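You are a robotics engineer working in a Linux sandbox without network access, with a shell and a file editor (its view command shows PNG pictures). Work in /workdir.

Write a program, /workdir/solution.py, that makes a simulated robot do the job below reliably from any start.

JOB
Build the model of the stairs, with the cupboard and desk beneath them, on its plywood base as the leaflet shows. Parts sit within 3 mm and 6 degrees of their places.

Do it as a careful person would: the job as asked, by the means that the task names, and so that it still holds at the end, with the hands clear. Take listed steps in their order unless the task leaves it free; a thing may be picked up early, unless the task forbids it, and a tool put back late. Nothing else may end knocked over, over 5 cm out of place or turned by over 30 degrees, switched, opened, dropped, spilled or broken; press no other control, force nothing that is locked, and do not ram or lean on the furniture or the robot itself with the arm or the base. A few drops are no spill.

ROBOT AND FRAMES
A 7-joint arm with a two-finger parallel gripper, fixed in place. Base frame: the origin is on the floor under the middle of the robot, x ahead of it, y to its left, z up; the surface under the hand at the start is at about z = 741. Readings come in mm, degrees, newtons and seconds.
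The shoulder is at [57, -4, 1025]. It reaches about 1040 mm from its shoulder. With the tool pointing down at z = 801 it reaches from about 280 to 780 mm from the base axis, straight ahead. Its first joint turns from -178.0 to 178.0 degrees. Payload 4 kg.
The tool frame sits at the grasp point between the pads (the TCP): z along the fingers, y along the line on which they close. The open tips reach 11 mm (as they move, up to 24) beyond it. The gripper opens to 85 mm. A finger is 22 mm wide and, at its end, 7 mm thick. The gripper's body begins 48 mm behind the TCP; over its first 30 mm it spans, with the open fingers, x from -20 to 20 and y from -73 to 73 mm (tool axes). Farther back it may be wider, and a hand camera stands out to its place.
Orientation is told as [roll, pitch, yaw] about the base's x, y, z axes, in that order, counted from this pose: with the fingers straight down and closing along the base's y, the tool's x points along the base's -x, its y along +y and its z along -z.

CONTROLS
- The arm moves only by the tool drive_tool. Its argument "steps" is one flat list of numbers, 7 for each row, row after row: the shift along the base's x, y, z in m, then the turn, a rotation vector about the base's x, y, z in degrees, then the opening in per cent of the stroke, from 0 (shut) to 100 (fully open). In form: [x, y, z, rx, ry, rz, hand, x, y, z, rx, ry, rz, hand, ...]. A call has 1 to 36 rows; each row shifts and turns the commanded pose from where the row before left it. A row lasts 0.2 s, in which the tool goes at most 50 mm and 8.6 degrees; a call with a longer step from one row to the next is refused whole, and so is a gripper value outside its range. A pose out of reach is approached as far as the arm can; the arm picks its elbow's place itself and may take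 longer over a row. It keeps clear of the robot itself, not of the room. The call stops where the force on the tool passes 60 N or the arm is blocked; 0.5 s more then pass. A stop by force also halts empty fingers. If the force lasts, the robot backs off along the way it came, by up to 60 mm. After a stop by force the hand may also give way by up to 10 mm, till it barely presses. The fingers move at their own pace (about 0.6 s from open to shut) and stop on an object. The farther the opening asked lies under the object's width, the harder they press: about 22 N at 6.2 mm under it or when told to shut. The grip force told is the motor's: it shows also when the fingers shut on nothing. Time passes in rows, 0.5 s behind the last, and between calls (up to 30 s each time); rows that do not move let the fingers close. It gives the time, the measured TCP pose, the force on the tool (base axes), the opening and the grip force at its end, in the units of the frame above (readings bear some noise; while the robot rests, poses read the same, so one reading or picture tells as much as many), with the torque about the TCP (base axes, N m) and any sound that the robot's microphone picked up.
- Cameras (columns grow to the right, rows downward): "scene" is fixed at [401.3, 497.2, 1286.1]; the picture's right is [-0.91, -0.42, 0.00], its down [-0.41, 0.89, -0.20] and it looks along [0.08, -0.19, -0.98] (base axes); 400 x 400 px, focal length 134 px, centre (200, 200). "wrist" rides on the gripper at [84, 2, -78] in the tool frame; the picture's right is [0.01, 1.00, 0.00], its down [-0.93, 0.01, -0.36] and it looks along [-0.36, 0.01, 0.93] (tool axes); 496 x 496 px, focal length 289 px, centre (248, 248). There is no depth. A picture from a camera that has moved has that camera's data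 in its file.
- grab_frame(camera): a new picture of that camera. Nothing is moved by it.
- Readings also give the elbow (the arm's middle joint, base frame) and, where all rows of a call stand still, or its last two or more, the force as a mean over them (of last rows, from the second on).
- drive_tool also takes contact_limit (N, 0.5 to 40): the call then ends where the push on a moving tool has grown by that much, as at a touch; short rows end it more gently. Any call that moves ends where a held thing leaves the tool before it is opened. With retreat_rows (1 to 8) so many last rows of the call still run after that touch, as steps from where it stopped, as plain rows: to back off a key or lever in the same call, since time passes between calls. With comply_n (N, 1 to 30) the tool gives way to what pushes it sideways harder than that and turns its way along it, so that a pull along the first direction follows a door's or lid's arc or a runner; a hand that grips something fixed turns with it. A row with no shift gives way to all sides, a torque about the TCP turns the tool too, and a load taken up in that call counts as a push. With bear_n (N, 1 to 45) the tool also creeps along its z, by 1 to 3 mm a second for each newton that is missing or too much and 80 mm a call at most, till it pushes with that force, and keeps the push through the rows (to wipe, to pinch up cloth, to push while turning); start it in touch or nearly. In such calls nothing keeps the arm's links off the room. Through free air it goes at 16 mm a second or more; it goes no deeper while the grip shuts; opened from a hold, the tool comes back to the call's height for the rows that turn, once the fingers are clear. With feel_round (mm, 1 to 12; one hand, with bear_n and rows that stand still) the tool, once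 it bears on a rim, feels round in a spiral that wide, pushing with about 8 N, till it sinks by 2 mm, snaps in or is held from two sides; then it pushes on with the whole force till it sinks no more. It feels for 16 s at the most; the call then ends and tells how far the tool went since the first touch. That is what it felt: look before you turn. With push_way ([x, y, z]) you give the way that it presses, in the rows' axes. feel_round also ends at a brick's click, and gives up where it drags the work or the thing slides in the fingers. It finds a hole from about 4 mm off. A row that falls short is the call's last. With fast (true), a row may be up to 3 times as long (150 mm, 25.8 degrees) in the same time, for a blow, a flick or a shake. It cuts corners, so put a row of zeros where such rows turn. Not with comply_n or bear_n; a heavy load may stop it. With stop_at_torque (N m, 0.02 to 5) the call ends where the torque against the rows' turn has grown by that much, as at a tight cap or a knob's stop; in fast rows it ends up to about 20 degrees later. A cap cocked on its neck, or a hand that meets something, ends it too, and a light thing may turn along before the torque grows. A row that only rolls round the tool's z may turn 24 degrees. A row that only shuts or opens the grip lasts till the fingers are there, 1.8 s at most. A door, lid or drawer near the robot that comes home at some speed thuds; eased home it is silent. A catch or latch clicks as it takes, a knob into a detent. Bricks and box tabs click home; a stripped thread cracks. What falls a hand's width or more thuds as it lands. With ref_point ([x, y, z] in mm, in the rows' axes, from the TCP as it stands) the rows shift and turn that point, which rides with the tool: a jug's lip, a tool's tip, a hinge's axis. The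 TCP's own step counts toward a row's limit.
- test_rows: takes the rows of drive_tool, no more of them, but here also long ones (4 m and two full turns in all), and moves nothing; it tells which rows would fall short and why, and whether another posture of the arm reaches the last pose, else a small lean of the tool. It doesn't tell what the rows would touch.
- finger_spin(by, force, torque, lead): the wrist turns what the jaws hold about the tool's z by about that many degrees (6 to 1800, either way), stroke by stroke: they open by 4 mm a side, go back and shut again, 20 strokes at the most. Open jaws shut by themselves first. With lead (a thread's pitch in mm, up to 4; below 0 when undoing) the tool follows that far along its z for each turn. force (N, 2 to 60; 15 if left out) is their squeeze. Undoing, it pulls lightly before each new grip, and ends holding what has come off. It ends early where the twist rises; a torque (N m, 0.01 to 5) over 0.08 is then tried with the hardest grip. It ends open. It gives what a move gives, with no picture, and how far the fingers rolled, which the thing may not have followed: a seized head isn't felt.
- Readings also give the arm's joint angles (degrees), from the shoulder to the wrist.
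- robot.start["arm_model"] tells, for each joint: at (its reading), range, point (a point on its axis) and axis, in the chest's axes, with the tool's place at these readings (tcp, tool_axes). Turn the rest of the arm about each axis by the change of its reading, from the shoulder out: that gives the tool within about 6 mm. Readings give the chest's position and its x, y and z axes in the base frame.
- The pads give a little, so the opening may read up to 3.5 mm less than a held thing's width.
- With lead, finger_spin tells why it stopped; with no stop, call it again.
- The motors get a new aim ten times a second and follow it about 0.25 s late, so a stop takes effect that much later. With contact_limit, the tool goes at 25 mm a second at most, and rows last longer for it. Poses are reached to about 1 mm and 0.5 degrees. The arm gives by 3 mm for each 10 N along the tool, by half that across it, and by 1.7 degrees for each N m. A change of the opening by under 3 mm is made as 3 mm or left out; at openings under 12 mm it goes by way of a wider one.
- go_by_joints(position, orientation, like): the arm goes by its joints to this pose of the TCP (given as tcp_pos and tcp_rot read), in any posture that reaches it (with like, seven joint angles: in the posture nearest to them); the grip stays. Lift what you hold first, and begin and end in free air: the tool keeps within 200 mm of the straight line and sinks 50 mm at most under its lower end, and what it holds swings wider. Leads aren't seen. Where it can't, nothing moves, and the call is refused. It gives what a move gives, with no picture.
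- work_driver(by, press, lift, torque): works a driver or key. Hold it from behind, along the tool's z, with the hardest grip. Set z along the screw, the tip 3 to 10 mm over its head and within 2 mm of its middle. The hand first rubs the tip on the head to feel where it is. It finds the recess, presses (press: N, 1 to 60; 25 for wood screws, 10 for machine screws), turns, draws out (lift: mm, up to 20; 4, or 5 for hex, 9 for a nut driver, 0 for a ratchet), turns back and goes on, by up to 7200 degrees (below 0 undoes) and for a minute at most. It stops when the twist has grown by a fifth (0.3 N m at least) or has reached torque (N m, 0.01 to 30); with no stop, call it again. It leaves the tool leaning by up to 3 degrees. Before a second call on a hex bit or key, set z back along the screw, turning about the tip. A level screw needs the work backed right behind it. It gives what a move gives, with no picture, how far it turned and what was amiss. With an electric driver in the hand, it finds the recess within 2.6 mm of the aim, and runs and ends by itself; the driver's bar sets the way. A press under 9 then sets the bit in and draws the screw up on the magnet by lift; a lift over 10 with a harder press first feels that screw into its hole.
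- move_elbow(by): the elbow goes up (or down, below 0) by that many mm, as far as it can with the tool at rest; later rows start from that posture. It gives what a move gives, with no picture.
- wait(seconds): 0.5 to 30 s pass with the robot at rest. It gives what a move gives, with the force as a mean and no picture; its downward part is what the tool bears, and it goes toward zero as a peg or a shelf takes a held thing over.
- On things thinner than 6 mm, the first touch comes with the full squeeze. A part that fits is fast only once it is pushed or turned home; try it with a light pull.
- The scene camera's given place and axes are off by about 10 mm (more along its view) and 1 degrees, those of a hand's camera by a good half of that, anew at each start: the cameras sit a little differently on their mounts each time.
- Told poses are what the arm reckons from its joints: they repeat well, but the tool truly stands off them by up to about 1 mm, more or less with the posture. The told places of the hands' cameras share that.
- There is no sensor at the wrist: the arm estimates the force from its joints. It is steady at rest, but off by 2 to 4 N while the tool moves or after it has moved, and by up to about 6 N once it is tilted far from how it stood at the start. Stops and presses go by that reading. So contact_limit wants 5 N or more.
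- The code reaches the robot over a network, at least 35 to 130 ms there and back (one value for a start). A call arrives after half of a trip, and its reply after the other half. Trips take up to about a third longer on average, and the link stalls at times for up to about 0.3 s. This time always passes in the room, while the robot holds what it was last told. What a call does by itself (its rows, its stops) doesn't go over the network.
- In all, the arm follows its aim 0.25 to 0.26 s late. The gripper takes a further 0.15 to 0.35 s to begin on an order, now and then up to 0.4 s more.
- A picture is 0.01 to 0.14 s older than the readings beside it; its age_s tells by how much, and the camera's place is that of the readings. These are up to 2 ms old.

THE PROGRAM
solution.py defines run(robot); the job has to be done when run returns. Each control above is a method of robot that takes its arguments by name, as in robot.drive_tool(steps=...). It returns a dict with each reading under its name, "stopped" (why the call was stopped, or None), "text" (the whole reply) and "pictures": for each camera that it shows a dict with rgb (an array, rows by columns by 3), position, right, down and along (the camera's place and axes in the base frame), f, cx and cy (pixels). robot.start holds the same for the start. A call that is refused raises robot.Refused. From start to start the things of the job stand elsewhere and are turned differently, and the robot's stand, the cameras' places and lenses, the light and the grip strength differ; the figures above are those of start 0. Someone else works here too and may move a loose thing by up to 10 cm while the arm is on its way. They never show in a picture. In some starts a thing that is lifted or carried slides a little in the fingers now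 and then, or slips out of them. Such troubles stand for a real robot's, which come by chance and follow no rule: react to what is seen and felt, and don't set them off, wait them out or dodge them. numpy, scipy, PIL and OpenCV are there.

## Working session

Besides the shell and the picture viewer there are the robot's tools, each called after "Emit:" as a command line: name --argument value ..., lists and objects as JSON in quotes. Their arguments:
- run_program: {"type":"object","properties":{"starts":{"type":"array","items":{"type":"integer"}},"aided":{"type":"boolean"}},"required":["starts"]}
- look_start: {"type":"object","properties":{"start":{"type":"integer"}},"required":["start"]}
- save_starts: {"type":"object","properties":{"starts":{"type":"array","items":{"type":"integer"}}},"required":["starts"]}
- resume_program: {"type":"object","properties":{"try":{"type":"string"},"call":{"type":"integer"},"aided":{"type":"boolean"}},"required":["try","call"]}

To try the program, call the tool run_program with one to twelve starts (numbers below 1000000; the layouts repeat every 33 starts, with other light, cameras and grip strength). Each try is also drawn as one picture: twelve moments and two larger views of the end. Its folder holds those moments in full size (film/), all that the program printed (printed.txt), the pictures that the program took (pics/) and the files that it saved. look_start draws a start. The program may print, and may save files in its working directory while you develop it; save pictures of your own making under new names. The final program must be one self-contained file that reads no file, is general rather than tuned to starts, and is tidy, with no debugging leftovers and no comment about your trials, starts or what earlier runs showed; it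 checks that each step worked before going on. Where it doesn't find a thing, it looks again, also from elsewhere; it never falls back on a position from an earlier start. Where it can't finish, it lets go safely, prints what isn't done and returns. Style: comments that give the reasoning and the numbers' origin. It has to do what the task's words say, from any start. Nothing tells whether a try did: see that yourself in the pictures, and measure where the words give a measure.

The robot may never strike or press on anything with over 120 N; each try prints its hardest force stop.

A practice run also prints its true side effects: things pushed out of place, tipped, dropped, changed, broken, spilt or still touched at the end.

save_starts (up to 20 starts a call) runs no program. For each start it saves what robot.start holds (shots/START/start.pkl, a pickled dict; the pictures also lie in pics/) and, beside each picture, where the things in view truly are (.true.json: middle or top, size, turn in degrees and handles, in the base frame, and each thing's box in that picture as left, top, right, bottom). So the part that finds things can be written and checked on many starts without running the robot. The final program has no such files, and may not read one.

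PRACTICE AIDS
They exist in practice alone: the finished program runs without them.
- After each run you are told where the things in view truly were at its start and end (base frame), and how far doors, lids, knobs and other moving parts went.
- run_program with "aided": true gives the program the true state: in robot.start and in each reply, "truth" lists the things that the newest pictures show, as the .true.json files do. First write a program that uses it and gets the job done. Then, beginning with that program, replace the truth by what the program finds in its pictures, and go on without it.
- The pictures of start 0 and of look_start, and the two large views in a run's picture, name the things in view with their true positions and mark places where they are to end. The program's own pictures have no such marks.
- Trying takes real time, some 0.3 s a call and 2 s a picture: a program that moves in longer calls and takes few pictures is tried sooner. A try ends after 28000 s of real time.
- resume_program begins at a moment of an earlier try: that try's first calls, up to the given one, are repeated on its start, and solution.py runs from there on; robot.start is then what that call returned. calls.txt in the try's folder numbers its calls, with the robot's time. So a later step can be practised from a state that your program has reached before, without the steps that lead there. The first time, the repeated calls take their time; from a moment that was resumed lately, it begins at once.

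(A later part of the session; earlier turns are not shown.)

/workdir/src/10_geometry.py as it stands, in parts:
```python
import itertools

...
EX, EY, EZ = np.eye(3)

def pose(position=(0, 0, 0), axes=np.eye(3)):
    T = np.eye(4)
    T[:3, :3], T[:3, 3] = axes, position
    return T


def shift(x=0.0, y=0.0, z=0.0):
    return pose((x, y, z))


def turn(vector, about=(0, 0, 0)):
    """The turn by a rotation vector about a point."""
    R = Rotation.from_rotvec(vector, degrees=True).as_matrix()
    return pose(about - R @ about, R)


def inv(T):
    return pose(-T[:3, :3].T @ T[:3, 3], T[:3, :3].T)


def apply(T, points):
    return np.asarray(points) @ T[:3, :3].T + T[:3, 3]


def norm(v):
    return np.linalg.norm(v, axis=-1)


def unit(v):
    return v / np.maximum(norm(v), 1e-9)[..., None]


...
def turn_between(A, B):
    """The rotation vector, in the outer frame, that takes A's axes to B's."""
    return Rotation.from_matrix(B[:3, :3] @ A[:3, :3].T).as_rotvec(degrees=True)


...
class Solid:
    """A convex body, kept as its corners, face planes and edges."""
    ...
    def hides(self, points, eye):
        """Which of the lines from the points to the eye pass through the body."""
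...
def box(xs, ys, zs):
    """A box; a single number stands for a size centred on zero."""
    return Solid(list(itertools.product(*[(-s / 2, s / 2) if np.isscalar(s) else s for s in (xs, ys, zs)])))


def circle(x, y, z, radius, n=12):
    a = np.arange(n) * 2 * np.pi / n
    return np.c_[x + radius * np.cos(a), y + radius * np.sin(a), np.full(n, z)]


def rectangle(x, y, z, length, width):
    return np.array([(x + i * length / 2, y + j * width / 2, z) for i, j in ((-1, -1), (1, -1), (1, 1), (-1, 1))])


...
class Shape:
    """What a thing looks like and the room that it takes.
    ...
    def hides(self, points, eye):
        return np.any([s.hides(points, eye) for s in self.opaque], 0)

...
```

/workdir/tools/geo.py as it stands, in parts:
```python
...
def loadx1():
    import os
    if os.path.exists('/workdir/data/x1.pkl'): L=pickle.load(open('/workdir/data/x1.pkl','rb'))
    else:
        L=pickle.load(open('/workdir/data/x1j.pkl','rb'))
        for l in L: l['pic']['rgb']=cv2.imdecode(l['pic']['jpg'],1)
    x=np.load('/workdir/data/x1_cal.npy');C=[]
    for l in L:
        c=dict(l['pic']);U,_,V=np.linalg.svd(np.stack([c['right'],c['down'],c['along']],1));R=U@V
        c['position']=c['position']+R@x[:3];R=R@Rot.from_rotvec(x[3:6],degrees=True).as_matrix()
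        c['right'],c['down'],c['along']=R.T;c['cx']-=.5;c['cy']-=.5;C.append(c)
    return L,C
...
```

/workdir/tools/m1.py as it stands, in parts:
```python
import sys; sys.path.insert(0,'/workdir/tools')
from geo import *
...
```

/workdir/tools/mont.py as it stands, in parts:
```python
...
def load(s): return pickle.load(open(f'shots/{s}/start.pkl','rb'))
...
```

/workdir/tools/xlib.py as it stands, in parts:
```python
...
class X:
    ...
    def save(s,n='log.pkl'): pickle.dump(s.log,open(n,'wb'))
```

View /workdir/v/a.png

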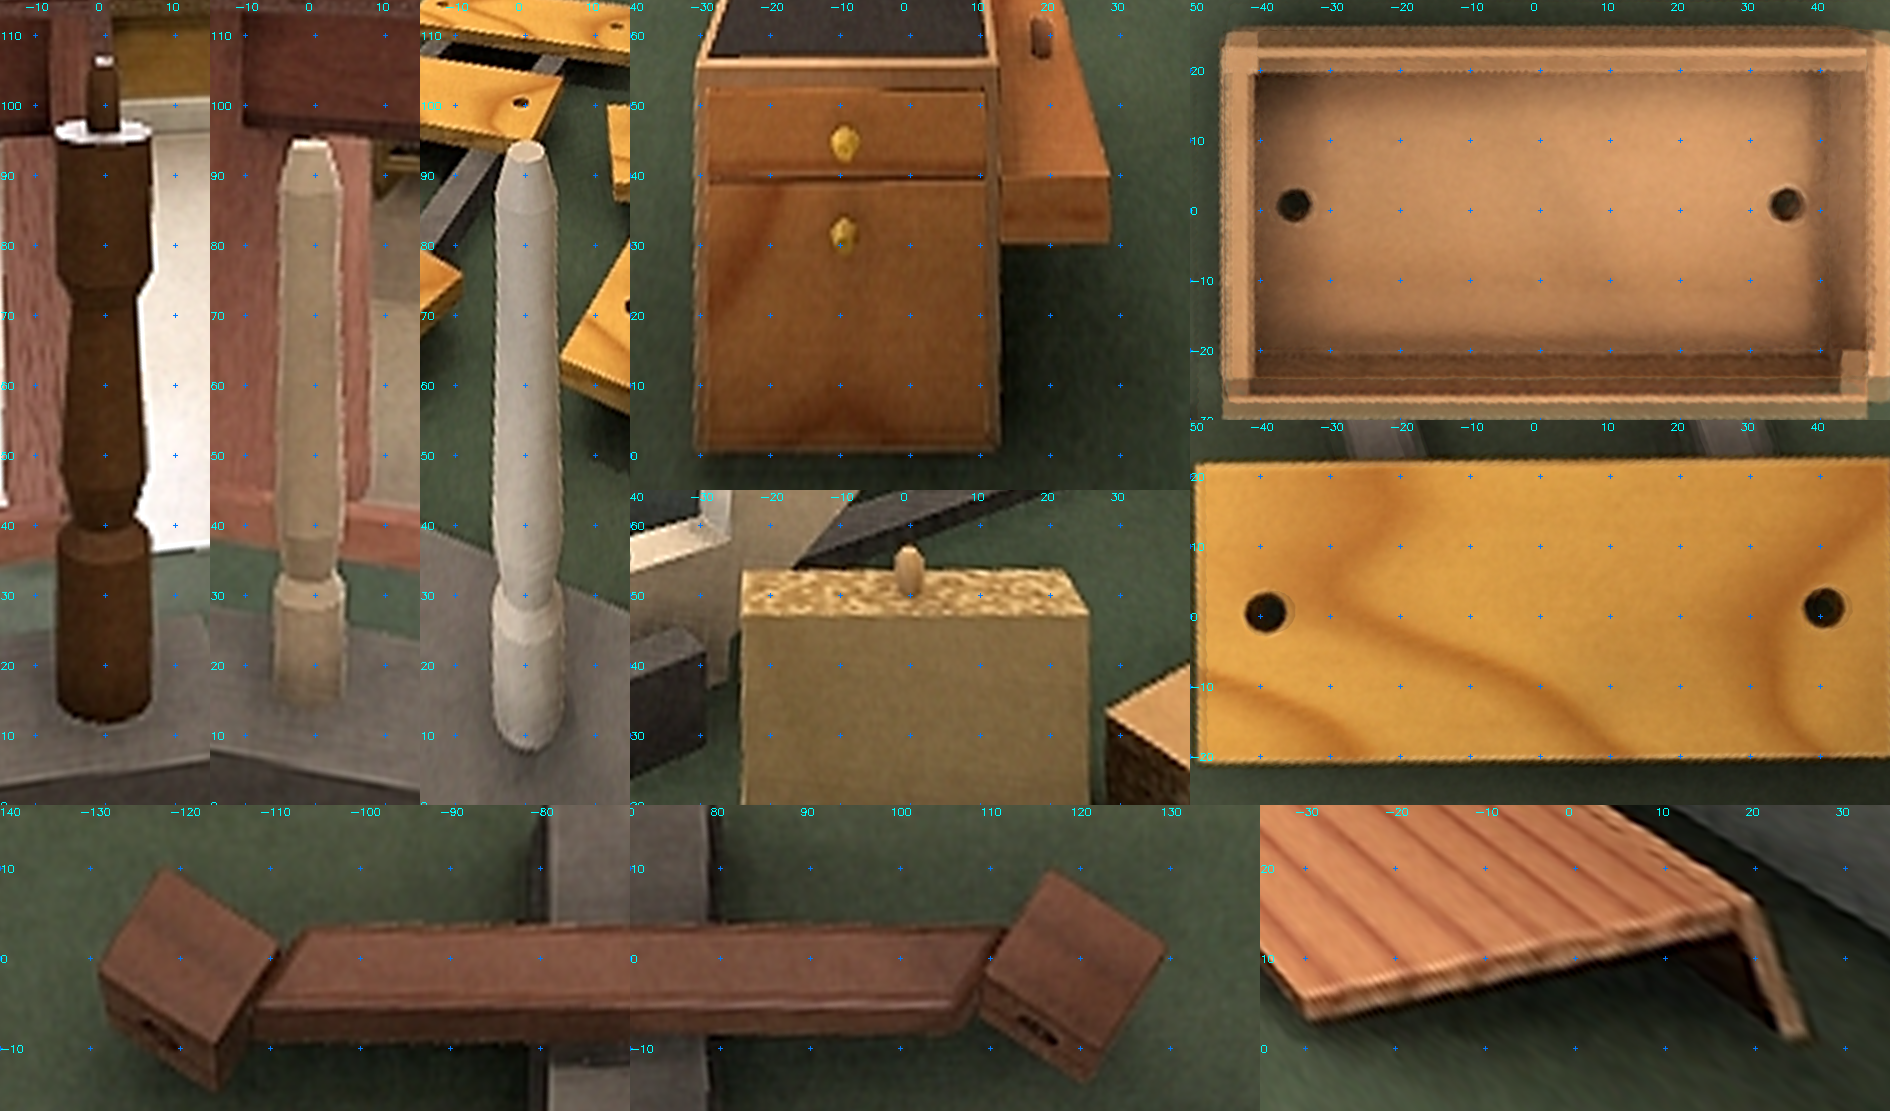

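```bash
cd /workdir; cat > src/20_models.py <<'E'
# ----------------------------------------------------------------------------
# The kit. Sizes are measured from the parts. The model frame has its origin in
# the middle of the base's top, x up the stairs, y to the wall string and z up.
# A part's own frame has the axes that it will have in the finished model.
# ----------------------------------------------------------------------------

BASE_THICK, SLOT_DEPTH, TREAD_THICK, TENON = 18.0, 8.0, 6.0, 13.0
RUN, RISE, FIRST_RISE = 40.0, 26.0, 28.0
STRING_Y, DESK_Y = 40.0, 0.0
STEP_X = -102.0 + RUN * np.arange(6)          # pins and holes of the strings
STEP_Z = FIRST_RISE + RISE * np.arange(6)     # over a string's foot
PITCH = np.degrees(np.arctan2(RISE, RUN))
RAIL_AXES = turn(-PITCH * EY)                 # x along the handrail


def pin(x, y, z, height):
    return x, y, [(z, 2.3), (z + height - 1.5, 2.3), (z + height, 1.2)]


def holes(places, z_top, z_bottom, radius):
    return [(circle(x, y, z, radius), n) for x, y in places
            for z, n in ((z_top, EZ), (z_bottom, -EZ)) if z is not None]


def plate(outline, thickness=12.0):
    """An upright board with a convex outline in x and z."""
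    return Solid([(x, y, z) for x, z in outline for y in (-thickness / 2, thickness / 2)])


def open_string_boards():
    def soffit(x):
        return 8 + (x + 80) * RISE / RUN
    boards = [box((-120, -80), 12, (0, FIRST_RISE)), box((106, 120), 12, (0, STEP_Z[5]))]
    for k in range(1, 6):
        a, b = -120 + RUN * k, min(-80 + RUN * k, 106)
        boards.append(plate([(a, soffit(a)), (b, soffit(b)), (b, STEP_Z[k]), (a, STEP_Z[k])]))
    return boards


def rail_pieces():
    section = [(i * y, j * z) for y, z in ((6, 5), (4.5, 6.5)) for i in (-1, 1) for j in (-1, 1)]
    bar = Solid([(x, y, z + x * RISE / RUN) for x in (-92, 92) for y, z in section])
    return [bar] + [box((100 * s - 8, 100 * s + 8), 16, (65 * s - 7, 65 * s + 7)) for s in (-1, 1)]


BASE = Shape("wood", [box(296, 128, (-BASE_THICK, 0))],
             [(rectangle(x, y, 0, length + 0.6, width + 0.6), EZ) for x, y, length, width in
              ((0, STRING_Y, 240, 12), (-100, -STRING_Y, 40, 12), (113, -STRING_Y, 14, 12), (88, DESK_Y, 12, 50))],
             [pin(-25, 6, 0, 10), pin(-3, 6, 0, 10)], spacing=4.0)
CUPBOARD = Shape("wood", [box(44, 50, (0, 56)), box((22, 38), 50, (30, 40))],
                 [(rectangle(0, 0, 56, 41, 47), EZ)], [pin(31.5, 0, 40, 6)])
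LEG = Shape("wood", [box(12, 50, (0, 48))], turned=[pin(0, 0, 48, 6)], spacing=2.5)
WELL = Shape("wood", [box(89, 50, (0, 4)), box(89, (21, 25), (4, 14)), box(89, (-25, -21), (4, 14)),
                      box((40.5, 44.5), 42, (4, 14)), box((-44.5, -40.5), 42, (4, 14))],
             holes(((-35.3, 0), (35.3, 0)), 4, 0, 2.6))
LID = Shape("wood", [box(89, 56, (0, 3)), box(89, (-28, -25.4), (-13, 0))])
WALL_STRING = Shape("blue", [box((x - 18, x + 22), 12, (0, z)) for x, z in zip(STEP_X, STEP_Z)],
                    turned=[pin(x, 0, z, 6) for x, z in zip(STEP_X, STEP_Z)], spacing=4.0)
OPEN_STRING = Shape("white", open_string_boards(),
                    [(circle(x, 0, z, 2.8), EZ) for x, z in zip(STEP_X, STEP_Z)], spacing=4.0)
TREAD = Shape("wood", [box(43, 100, (0, TREAD_THICK))], holes(((0, -STRING_Y), (0, STRING_Y)), TREAD_THICK, 0, 2.8))
BALUSTER = Shape("white", turned=[(0, 0, [(0, 0), (0, 1.3), (2, 2.4), (TENON, 2.4), (TENON, 5), (29, 5), (33, 3.5),
                                          (39, 5), (88, 4.5), (94.5, 2.7), (94.5, 0)])])
NEWEL = Shape("brown", turned=[(0, 0, [(0, 0), (0, 1.3), (2, 2.4), (TENON, 2.4), (TENON, 7), (37, 7), (40, 4.5),
                                       (47, 6.4), (73, 4.5), (77, 7), (96, 7), (96, 2.3), (105, 2.3), (107, 1.2),
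                                       (107, 0)])])
RAIL = Shape("brown", rail_pieces(), holes([(-100, 0)], -58, -72, 2.8) + holes([(100, 0)], 72, 58, 2.8))


def tip_reach(opening):
    """How far the fingertips stand beyond the TCP: they swing on 57.5 mm links."""
    return np.sqrt(57.5 ** 2 - (opening / 2 - 5.7) ** 2) - 32.6


def finger_solids(opening):
    """Pad, backing and links of both fingers, in the tool frame."""
    y, tip = opening / 2, tip_reach(opening)
    outlines = [(22, [(y, tip), (y + 7.5, tip), (y + 7.5, tip - 38), (y, tip - 38)]),
                (22, [(y + 7, tip - 12), (y + 14, tip - 38), (y + 7, tip - 38)]),
                (39, [(y + 2, tip - 39), (y + 14, tip - 38), (y + 31, tip - 45), (72, -68), (72, -95), (10, -95),
                      (y + 1, tip - 48)])]
    return [Solid([(x, side * v, z) for v, z in outline for x in (-width / 2, width / 2)])
            for width, outline in outlines for side in (-1, 1)]


E
cat > src/30_vision.py <<'E'
# ----------------------------------------------------------------------------
# Measuring: a shape's edges are laid on the edges in the pictures.
# ----------------------------------------------------------------------------

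def sample(image, uv, mode=cv2.INTER_LINEAR):
    uv = uv.astype(np.float32)
    return cv2.remap(image, uv[..., 0], uv[..., 1], mode)


class View:
    """One picture. `mount` corrects the camera's told pose and is shared by the hand's views."""

    def __init__(self, picture, mount=np.eye(4), tool=None, opening=None):
        self.rgb, self.f = np.ascontiguousarray(picture["rgb"], np.uint8), float(picture["f"])
        self.middle = np.array([picture["cx"], picture["cy"]]) - 0.5    # pixel centres are whole numbers
        u, _, vt = np.linalg.svd(np.column_stack([picture[k] for k in ("right", "down", "along")]))
        self.told, self.mount = pose(picture["position"], u @ vt), mount
        self.tool, self.opening = tool, opening

    @property
    def camera(self):
        return self.told @ self.mount

    @property
    def eye(self):
        return self.camera[:3, 3]

    def pixels(self, local):
        return self.middle + self.f * local[..., :2] / np.maximum(local[..., 2:], 1.0)

    def project(self, points):
        return self.pixels(apply(inv(self.camera), points))

    @functools.cached_property
    def gradient(self):
        smooth = cv2.GaussianBlur(self.rgb.astype(np.float32), (0, 0), 0.6)
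        return [cv2.Scharr(smooth, cv2.CV_32F, dx, 1 - dx, scale=1 / 32) for dx in (1, 0)]

    @functools.cached_property
    def free(self):
        """1 where the picture shows the room, 0 on the fingers and at the border."""
        mask = np.zeros(self.rgb.shape[:2], np.uint8)
        mask[4:-4, 4:-4] = 1
        if self.tool is not None:
            for solid in finger_solids(self.opening):
                hull = cv2.convexHull(self.project(apply(self.tool, solid.corners)).round().astype(np.int32))
                cv2.fillConvexPoly(mask, hull, 0)
        return cv2.erode(mask, np.ones((5, 5), np.uint8))

    def shows(self, points, blockers=()):
        """Which points lie in the picture, hidden neither by the fingers nor by (shape, pose) blockers."""
        if not len(points):
            return np.zeros(0, bool)
        seen = sample(self.free, self.project(points)[None], cv2.INTER_NEAREST)[0] > 0
        eye, middle = self.eye, points.mean(0)
        spread, sight = norm(points - middle).max(), middle - eye
        for shape, T in blockers:
            centre = apply(T, shape.centre) - eye
            if norm(centre - np.clip(centre @ sight / (sight @ sight), 0, 1) * sight) < shape.radius + spread:
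                seen &= ~shape.hides(apply(inv(T), points + 1.5 * unit(eye - points)), apply(inv(T), eye))
        return seen

    def outline(self, shape, T, blockers):
        points, tangents = shape.outline(apply(inv(T), self.eye))
        seen = self.shows(apply(T, points), blockers)
        return points[seen], tangents[seen]

    def edges_near(self, local, tangents, reach):
        """For edge points in the camera's frame: the picture's best edge within `reach` pixels across each.

        Gives the normals in the picture, the offsets along them, how clear each edge is (0 to 1)
        and the share of its length that foreshortening leaves.
        """
        uv = self.pixels(local)
        along = self.pixels(local + tangents) - uv
        length = np.minimum(norm(along) * local[:, 2] / self.f, 1)
        normal = unit(along)[:, ::-1] * (1, -1)
        offsets = np.arange(-reach - 0.5, reach + 0.6, 0.5)
        gx, gy = (sample(g, uv[:, None] + offsets[:, None] * normal[:, None], cv2.INTER_CUBIC) for g in self.gradient)
        nx, ny = normal.T[:, :, None, None]
        across, aslant = norm(gx * nx + gy * ny), norm(gy * nx - gx * ny)
        # Grain gives slopes of about 3 grey levels a pixel; a clear edge is steeper and runs the right way.
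        clear = across ** 2 / (across ** 2 + 4 * aslant ** 2 + 6.0 ** 2)
        before, peak, after = across[:, :-2], across[:, 1:-1], across[:, 2:]
        clear = clear[:, 1:-1] * ((peak >= before) & (peak > after))
        best = np.arange(len(uv)), (clear * peak ** 0.3 * np.exp(-(offsets[1:-1] / reach) ** 2)).argmax(1)
        vertex = 0.25 * (after - before)[best] / np.maximum((2 * peak - before - after)[best], 1e-6)
        return normal, offsets[1:-1][best[1]] + np.clip(vertex, -0.25, 0.25), clear[best], length


def twist(x):
    return shift(*x[:3]) @ turn(x[3:6])


def twist_rows(points, pull):
    """How much a twist (mm, degrees) moves points along the given directions."""
    return np.hstack([pull, np.radians(np.cross(points, pull))])


Fit = collections.namedtuple("Fit", "pose support count spread mount")


def fit(shape, start, views, freedom, frame=None, blockers=(), reaches=(6, 4, 2.5, 1.5, 1.5), mount_freedom=1e-4):
    """Move a shape from `start` till its edges lie on the pictures' (robust Gauss-Newton).

    freedom holds the standard deviations of the shifts along, and turns about, the axes of `frame`.
    The arm's told pose is off by some tenths of a millimetre, differently in each posture, so every
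    view but the last may shift by that much: the result holds for the newest view's posture.
    support is the share of the outline that was found again, count the number of points behind it.
    """
    frame = pose(apply(start, shape.centre)) if frame is None else frame
    sigma = np.r_[freedom, np.broadcast_to(mount_freedom, 6), np.full(3 * len(views) - 3, 0.3), [1e-4] * 3]
    x, prior = np.zeros(len(sigma)), np.diag(sigma ** -2.0)
    outlines = None
    for round_, reach in enumerate(reaches):
        T = frame @ twist(x[:6]) @ inv(frame) @ start
        if round_ in (0, 2):
            outlines = [view.outline(shape, T, blockers) for view in views]
        rows = []
        for k, (view, (points, tangents)) in enumerate(zip(views, outlines)):
            if len(points):
                own = slice(12 + 3 * k, 15 + 3 * k)
                camera = view.camera @ twist(x[6:12]) @ shift(*x[own])
                M, F = inv(camera) @ T, inv(frame) @ camera
                local = apply(M, points)
                normal, offset, clear, length = view.edges_near(local, tangents @ M[:3, :3].T, reach)
                depth = np.maximum(local[:, 2:], 1.0)
                pull = np.c_[normal, -(normal * local[:, :2]).sum(1, keepdims=True) / depth] * view.f / depth
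                J = np.zeros((len(local), len(x)))
                J[:, :6] = twist_rows(apply(F, local) - x[:3], pull @ F[:3, :3].T)
                J[:, 6:12], J[:, own] = -twist_rows(local, pull), -pull
                rows.append((J, offset, clear, length))
        if not rows:
            return Fit(start, 0.0, 0, np.asarray(freedom, float), np.eye(4))
        J, offset, clear, length = (np.concatenate(column) for column in zip(*rows))
        step = np.zeros(len(x))
        for scale in (reach, reach / 2, reach / 3):
            # Neighbouring points share their errors, so each counts as good to one pixel only.
            weight = clear * length / (1 + ((offset - J @ step) / scale) ** 2)
            H = J.T @ (J * weight[:, None]) + prior
            step = np.linalg.solve(H, J.T @ (weight * offset) - prior @ x)
        x += step
    found = clear * np.exp(-0.5 * ((offset - J @ step) / 0.8) ** 2)
    return Fit(frame @ twist(x[:6]) @ inv(frame) @ start, found @ length / max(length.sum(), 1.0), length.sum(),
               np.sqrt(np.diag(np.linalg.inv(H))[:6]), twist(x[6:12]))


E
sed -i 's/^import itertools/import collections\nimport functools\nimport itertools/' src/10_geometry.py
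cat > build.sh <<'E'
#!/bin/sh
cd /workdir; cat src/*.py > core.py
E
chmod +x build.sh; ./build.sh
cat > tools/dev.py <<'E'
import sys; sys.path.insert(0,'/workdir'); sys.path.insert(0,'/workdir/tools')
import pickle, json, time, os
from core import *
from PIL import Image
np.set_printoptions(precision=2,suppress=True,linewidth=170)
def x1views():
    L=pickle.load(open('/workdir/data/x1j.pkl','rb'))
    m=twist(np.load('/workdir/data/x1_cal.npy'));V=[]
    for l in L:
        l['pic']['rgb']=cv2.imdecode(l['pic']['jpg'],1);V.append(View(l['pic'],m,pose(l['p'],l['R']),l['opening']))
    return V,m
def overlay(v,items,size=470,crop=True,blockers=(),label='',mask=False,pad=15):
    uvs=[v.project(apply(T,v.outline(s,T,[b for b in blockers if b[1] is not T])[0])) for s,T in items]
    H=v.rgb.shape[0];a=np.vstack(uvs) if uvs else np.zeros((0,2))
    if crop and len(a): c=(a.min(0)+a.max(0))/2;h=(a.max(0)-a.min(0)).max()/2+pad
    else: c=np.array([H/2,H/2]);h=H/2
    k=size/(2*h);M=np.array([[k,0,-(c[0]-h)*k],[0,k,-(c[1]-h)*k]])
    rgb=v.rgb.copy()
    if mask: rgb[...,2][v.free==0]=130
    im=cv2.warpAffine(rgb,M,(size,size),flags=cv2.INTER_CUBIC)
    for j,uv in enumerate(uvs):
        for p in (uv-(c-h))*k: cv2.circle(im,tuple(int(round(q*8)) for q in p),6,[(0,255,255),(255,0,255),(255,0,0),(0,90,255),(0,255,0)][j%5],-1,cv2.LINE_AA,3)
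    cv2.putText(im,label,(3,14),0,.45,(255,255,0),1);return im
def sheet(ims,cols=4,out='/workdir/v/a.png'):
    ims=list(ims)
    while len(ims)%cols: ims.append(ims[0]*0)
    Image.fromarray(np.vstack([np.hstack(ims[i:i+cols]) for i in range(0,len(ims),cols)])).save(out)
def ps(T): return f"{T[:3,3]} {Rotation.from_matrix(T[:3,:3]).as_euler('xyz',degrees=True)}"
E
cat > tools/m2.py <<'E'
from dev import *
V,m=x1views()
def P(x,y,z,yaw): return shift(x,y,z)@turn(yaw*EZ)
B=P(533.8,-130,749.5,-94.2)
for it in range(2):
    t=time.time();r=fit(BASE,B,V[12:31],[5]*6,mount_freedom=[5,5,5,1,1,1]);B=r.pose;m[:]=m@r.mount;print(ps(B),r.support,ps(m),time.time()-t)
np.save('data/x1_cal.npy',np.r_[m[:3,3],turn_between(np.eye(4),m)])
for i in range(12,31):
    r=fit(BASE,B,[V[i]],[5,5,5,.01,.01,.01]);r2=fit(BASE,B,[V[i]],[5]*6);print(i,(r.pose-B)[:3,3],round(r.support,2),ps(inv(B)@r2.pose),round(r2.support,2))
S=dict(base=(BASE,B,range(12,31)),cup=(CUPBOARD,P(798,181,732,-21)@shift(-8),[82,83,84,85,87,88,81,86]),leg=(LEG,P(441,30,732,-127),[58,61,63,64,65,66,68,67]),
 well=(WELL,P(459,264,732,-28),range(69,76)),lid=(LID,P(658,191,735,-4)@turn(-12*EX)@shift(z=5),[76,77,78,79,80,85,81]),
 wall=(WALL_STRING,P(533,141,735,-4),range(89,112)),open=(OPEN_STRING,P(529,86,735,-4),range(89,112)),tread=(TREAD,P(409,-347,742,-21),[31,32,33,34,35,42]),
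 bal=(BALUSTER,P(333,-403,737,0),[37,39,40,41,42,43,44,45,38]),newel=(NEWEL,P(339,-316,737,0),[37,38,39,40,41,42,43,44,45,49]),
 rail=(RAIL,P(367,-117,750,-127)@turn(-90*EX),range(46,63)))
out={};ims=[]
for n,(s,T,ii) in S.items():
    bl=[(a,b) for k,(a,b,_) in S.items() if k!=n];t=time.time()
    r=fit(s,T,[V[i] for i in ii],[5]*6,blockers=bl);print(n,ps(r.pose),round(r.support,2),int(r.count),round(time.time()-t,2));out[n]=(r.pose,list(ii))
    ims.append(overlay(V[list(ii)[-1]],[(s,r.pose)],blockers=bl,label=n,mask=True))
pickle.dump(out,open('data/x1_poses.pkl','wb'));sheet(ims)
E
PYTHONPATH=tools python3 tools/m2.py
```

```text
Traceback (most recent call last):
  File "/workdir/tools/m2.py", line 1, in <module>
    from dev import *
  File "/workdir/tools/dev.py", line 3, in <module>
    from core import *
  File "/workdir/core.py", line 5, in <module>
    import cv2
ModuleNotFoundError: No module named 'cv2'
```

View /workdir/v/a.png

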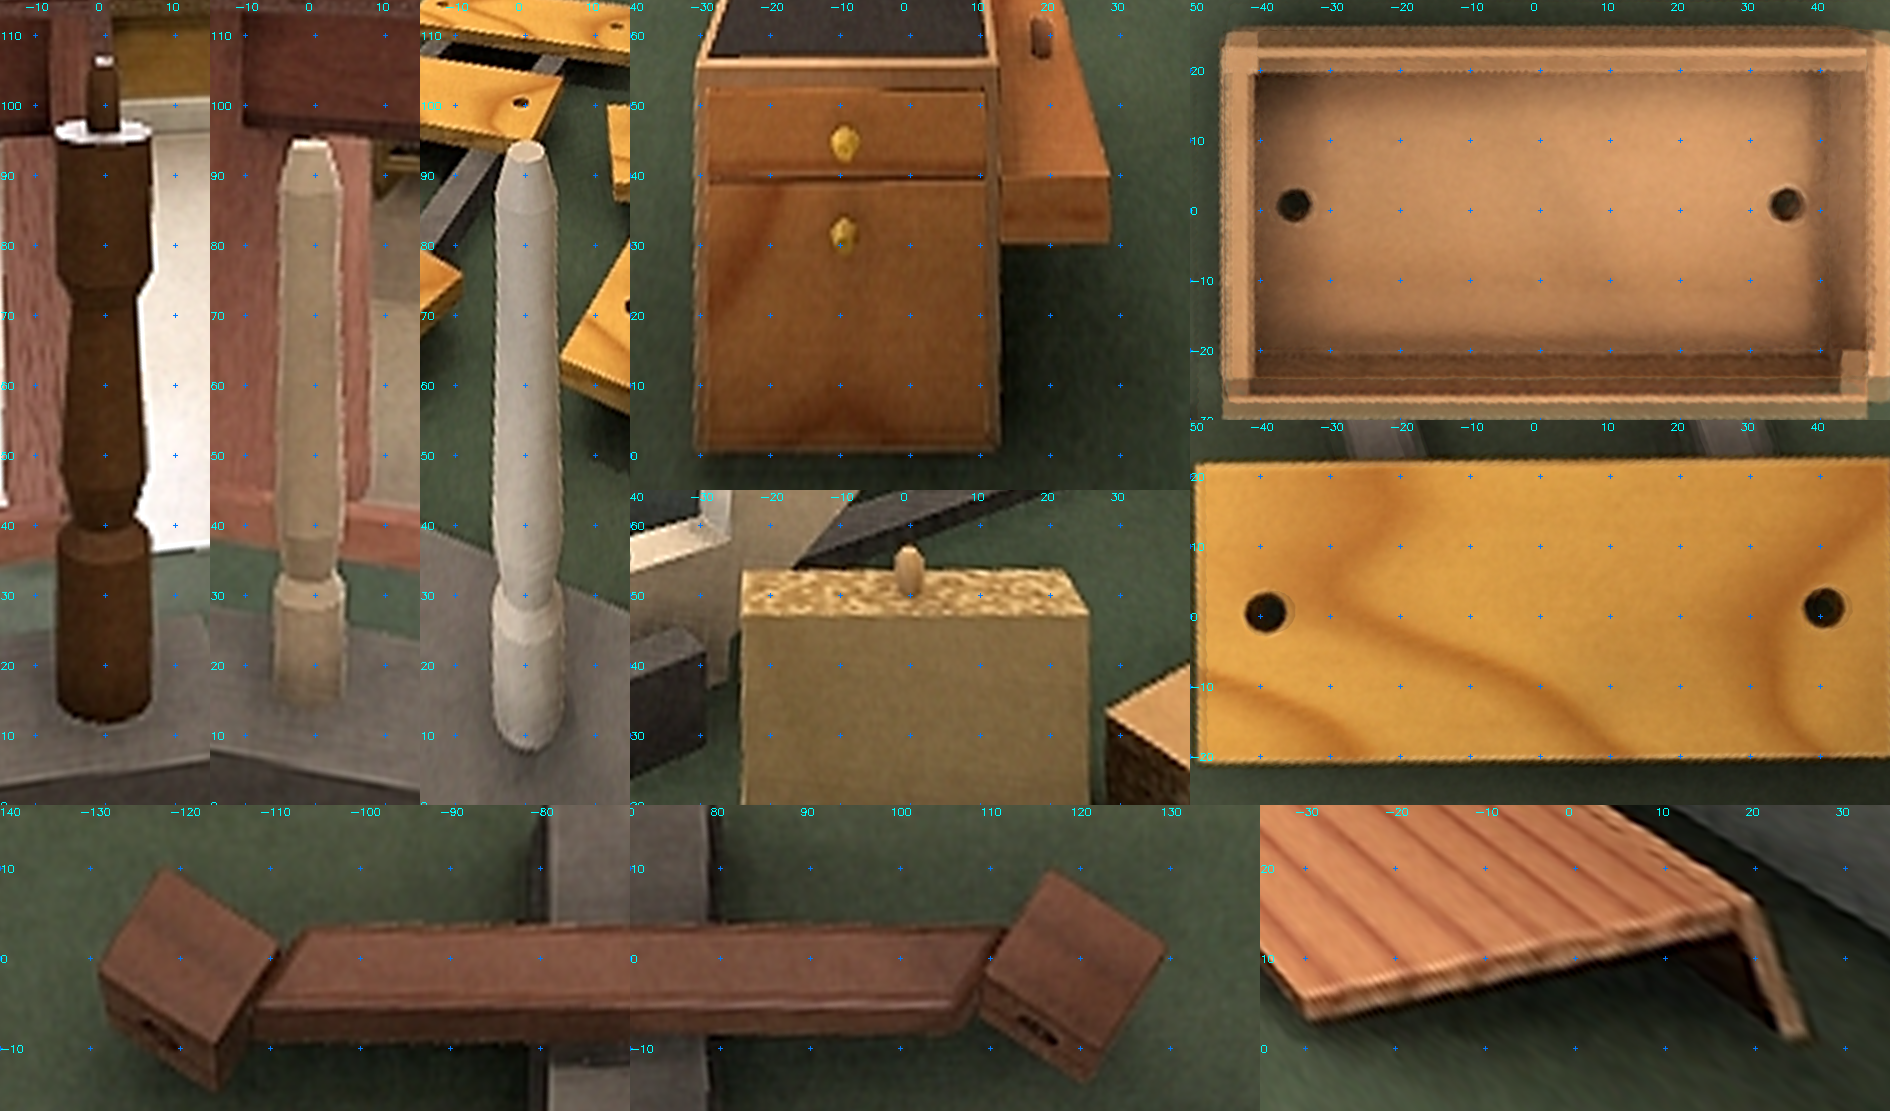

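```bash
cd /workdir; rm v/a.png; python3 tools/m2.py
```

```text
[ 533.96 -129.9   749.57] [  0.05   0.03 -94.27] 0.9164755245735445 [-1.44  3.74  4.76] [-0.14  0.23 -0.02] 0.23635172843933105
[ 533.96 -129.9   749.57] [  0.05   0.03 -94.27] 0.9166590963984322 [-1.44  3.74  4.76] [-0.14  0.23 -0.02] 0.12894725799560547
12 [ 0.13 -0.02  0.03] 0.94 [ 0.03  0.14 -0.  ] [0.06 0.02 0.09] 0.95
13 [ 0.12  0.01 -0.49] 0.85 [ 0.12  0.13 -0.88] [ 0.55  0.2  -0.01] 0.87
14 [ 0.04  0.51 -0.11] 0.95 [-0.47  0.01 -0.18] [ 0.07  0.07 -0.03] 0.96
15 [-0.3   0.01  0.04] 0.82 [ 0.32 -0.4  -0.56] [-0.52  0.4   0.06] 0.9
16 [ 0.04 -0.04 -0.01] 0.92 [ 0.22  0.04 -0.01] [-0.02  0.16 -0.12] 0.93
17 [ 0.06  0.12 -0.01] 0.96 [-0.03  0.05  0.1 ] [ 0.03  0.13 -0.08] 0.97
18 [-0.02  0.09  0.28] 0.95 [-0.07 -0.09  0.33] [ 0.04  0.04 -0.11] 0.97
19 [-0.19 -0.14 -0.08] 0.89 [ 0.14 -0.22 -0.03] [-0.07 -0.02 -0.11] 0.9
20 [-0.26 -0.18 -0.18] 0.93 [ 0.28 -0.36 -0.38] [0.52 0.08 0.05] 0.94
21 [-0.16  0.34 -0.77] 0.94 [-0.33 -0.21 -0.74] [0.   0.02 0.05] 0.94
22 [ 0.34  0.07 -0.39] 0.94 [-0.01  0.21 -0.1 ] [0.05 0.24 0.1 ] 0.95
23 [-0.6   0.32  0.06] 0.95 [-0.14 -0.61  0.1 ] [-0.09  0.09 -0.01] 0.95
24 [0.01 0.01 0.27] 0.92 [ 0.06 -0.04  0.19] [0.12 0.08 0.12] 0.95
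25 [ 0.06  0.13 -0.11] 0.93 [-0.1   0.04 -0.11] [-0.05  0.01 -0.1 ] 0.96
26 [-0.43  0.77 -0.16] 0.97 [-0.76 -0.48 -0.12] [ 0.   -0.05  0.01] 0.97
27 [-0.21  0.21 -0.38] 0.96 [-0.23 -0.19 -0.4 ] [ 0.14 -0.02  0.08] 0.97
28 [-0.17 -0.11  0.17] 0.94 [ 0.09 -0.22  0.16] [-0.   -0.15 -0.11] 0.96
29 [ 0.8  -0.48  0.48] 0.93 [0.35 0.87 0.46] [ 0.02 -0.04  0.  ] 0.93
30 [ 0.02 -0.38  0.22] 0.88 [ 0.53 -0.16  0.24] [ 0.12 -0.09  0.16] 0.94
base [ 533.95 -129.9   749.57] [  0.05   0.03 -94.27] 0.92 6852 0.15
cup [789.52 184.64 731.18] [ -0.15   0.12 -20.78] 0.86 1335 0.08
leg [441.92  30.09 730.7 ] [   0.01    0.32 -126.94] 0.75 793 0.09
well [458.81 264.81 731.06] [ -0.04  -0.32 -27.86] 0.71 1457 0.08
lid [658.79 191.17 737.97] [-7.99  0.4  -3.95] 0.58 866 0.06
wall [534.12 141.82 734.17] [ 0.06 -0.1  -4.19] 0.75 5206 0.34
open [529.96  86.75 734.29] [ 0.01 -0.1  -4.17] 0.86 6571 0.17
tread [ 409.6  -347.87  741.34] [ -0.1   -0.32 -20.57] 0.87 824 0.07
bal [ 332.57 -403.79  737.5 ] [-0.01  0.24 -0.51] 0.58 662 0.1
newel [ 339.48 -316.1   737.01] [ 0.1   0.06 -8.82] 0.61 939 0.06
rail [ 367.07 -117.55  749.51] [ -88.11    1.15 -127.18] 0.55 4979 0.2
```

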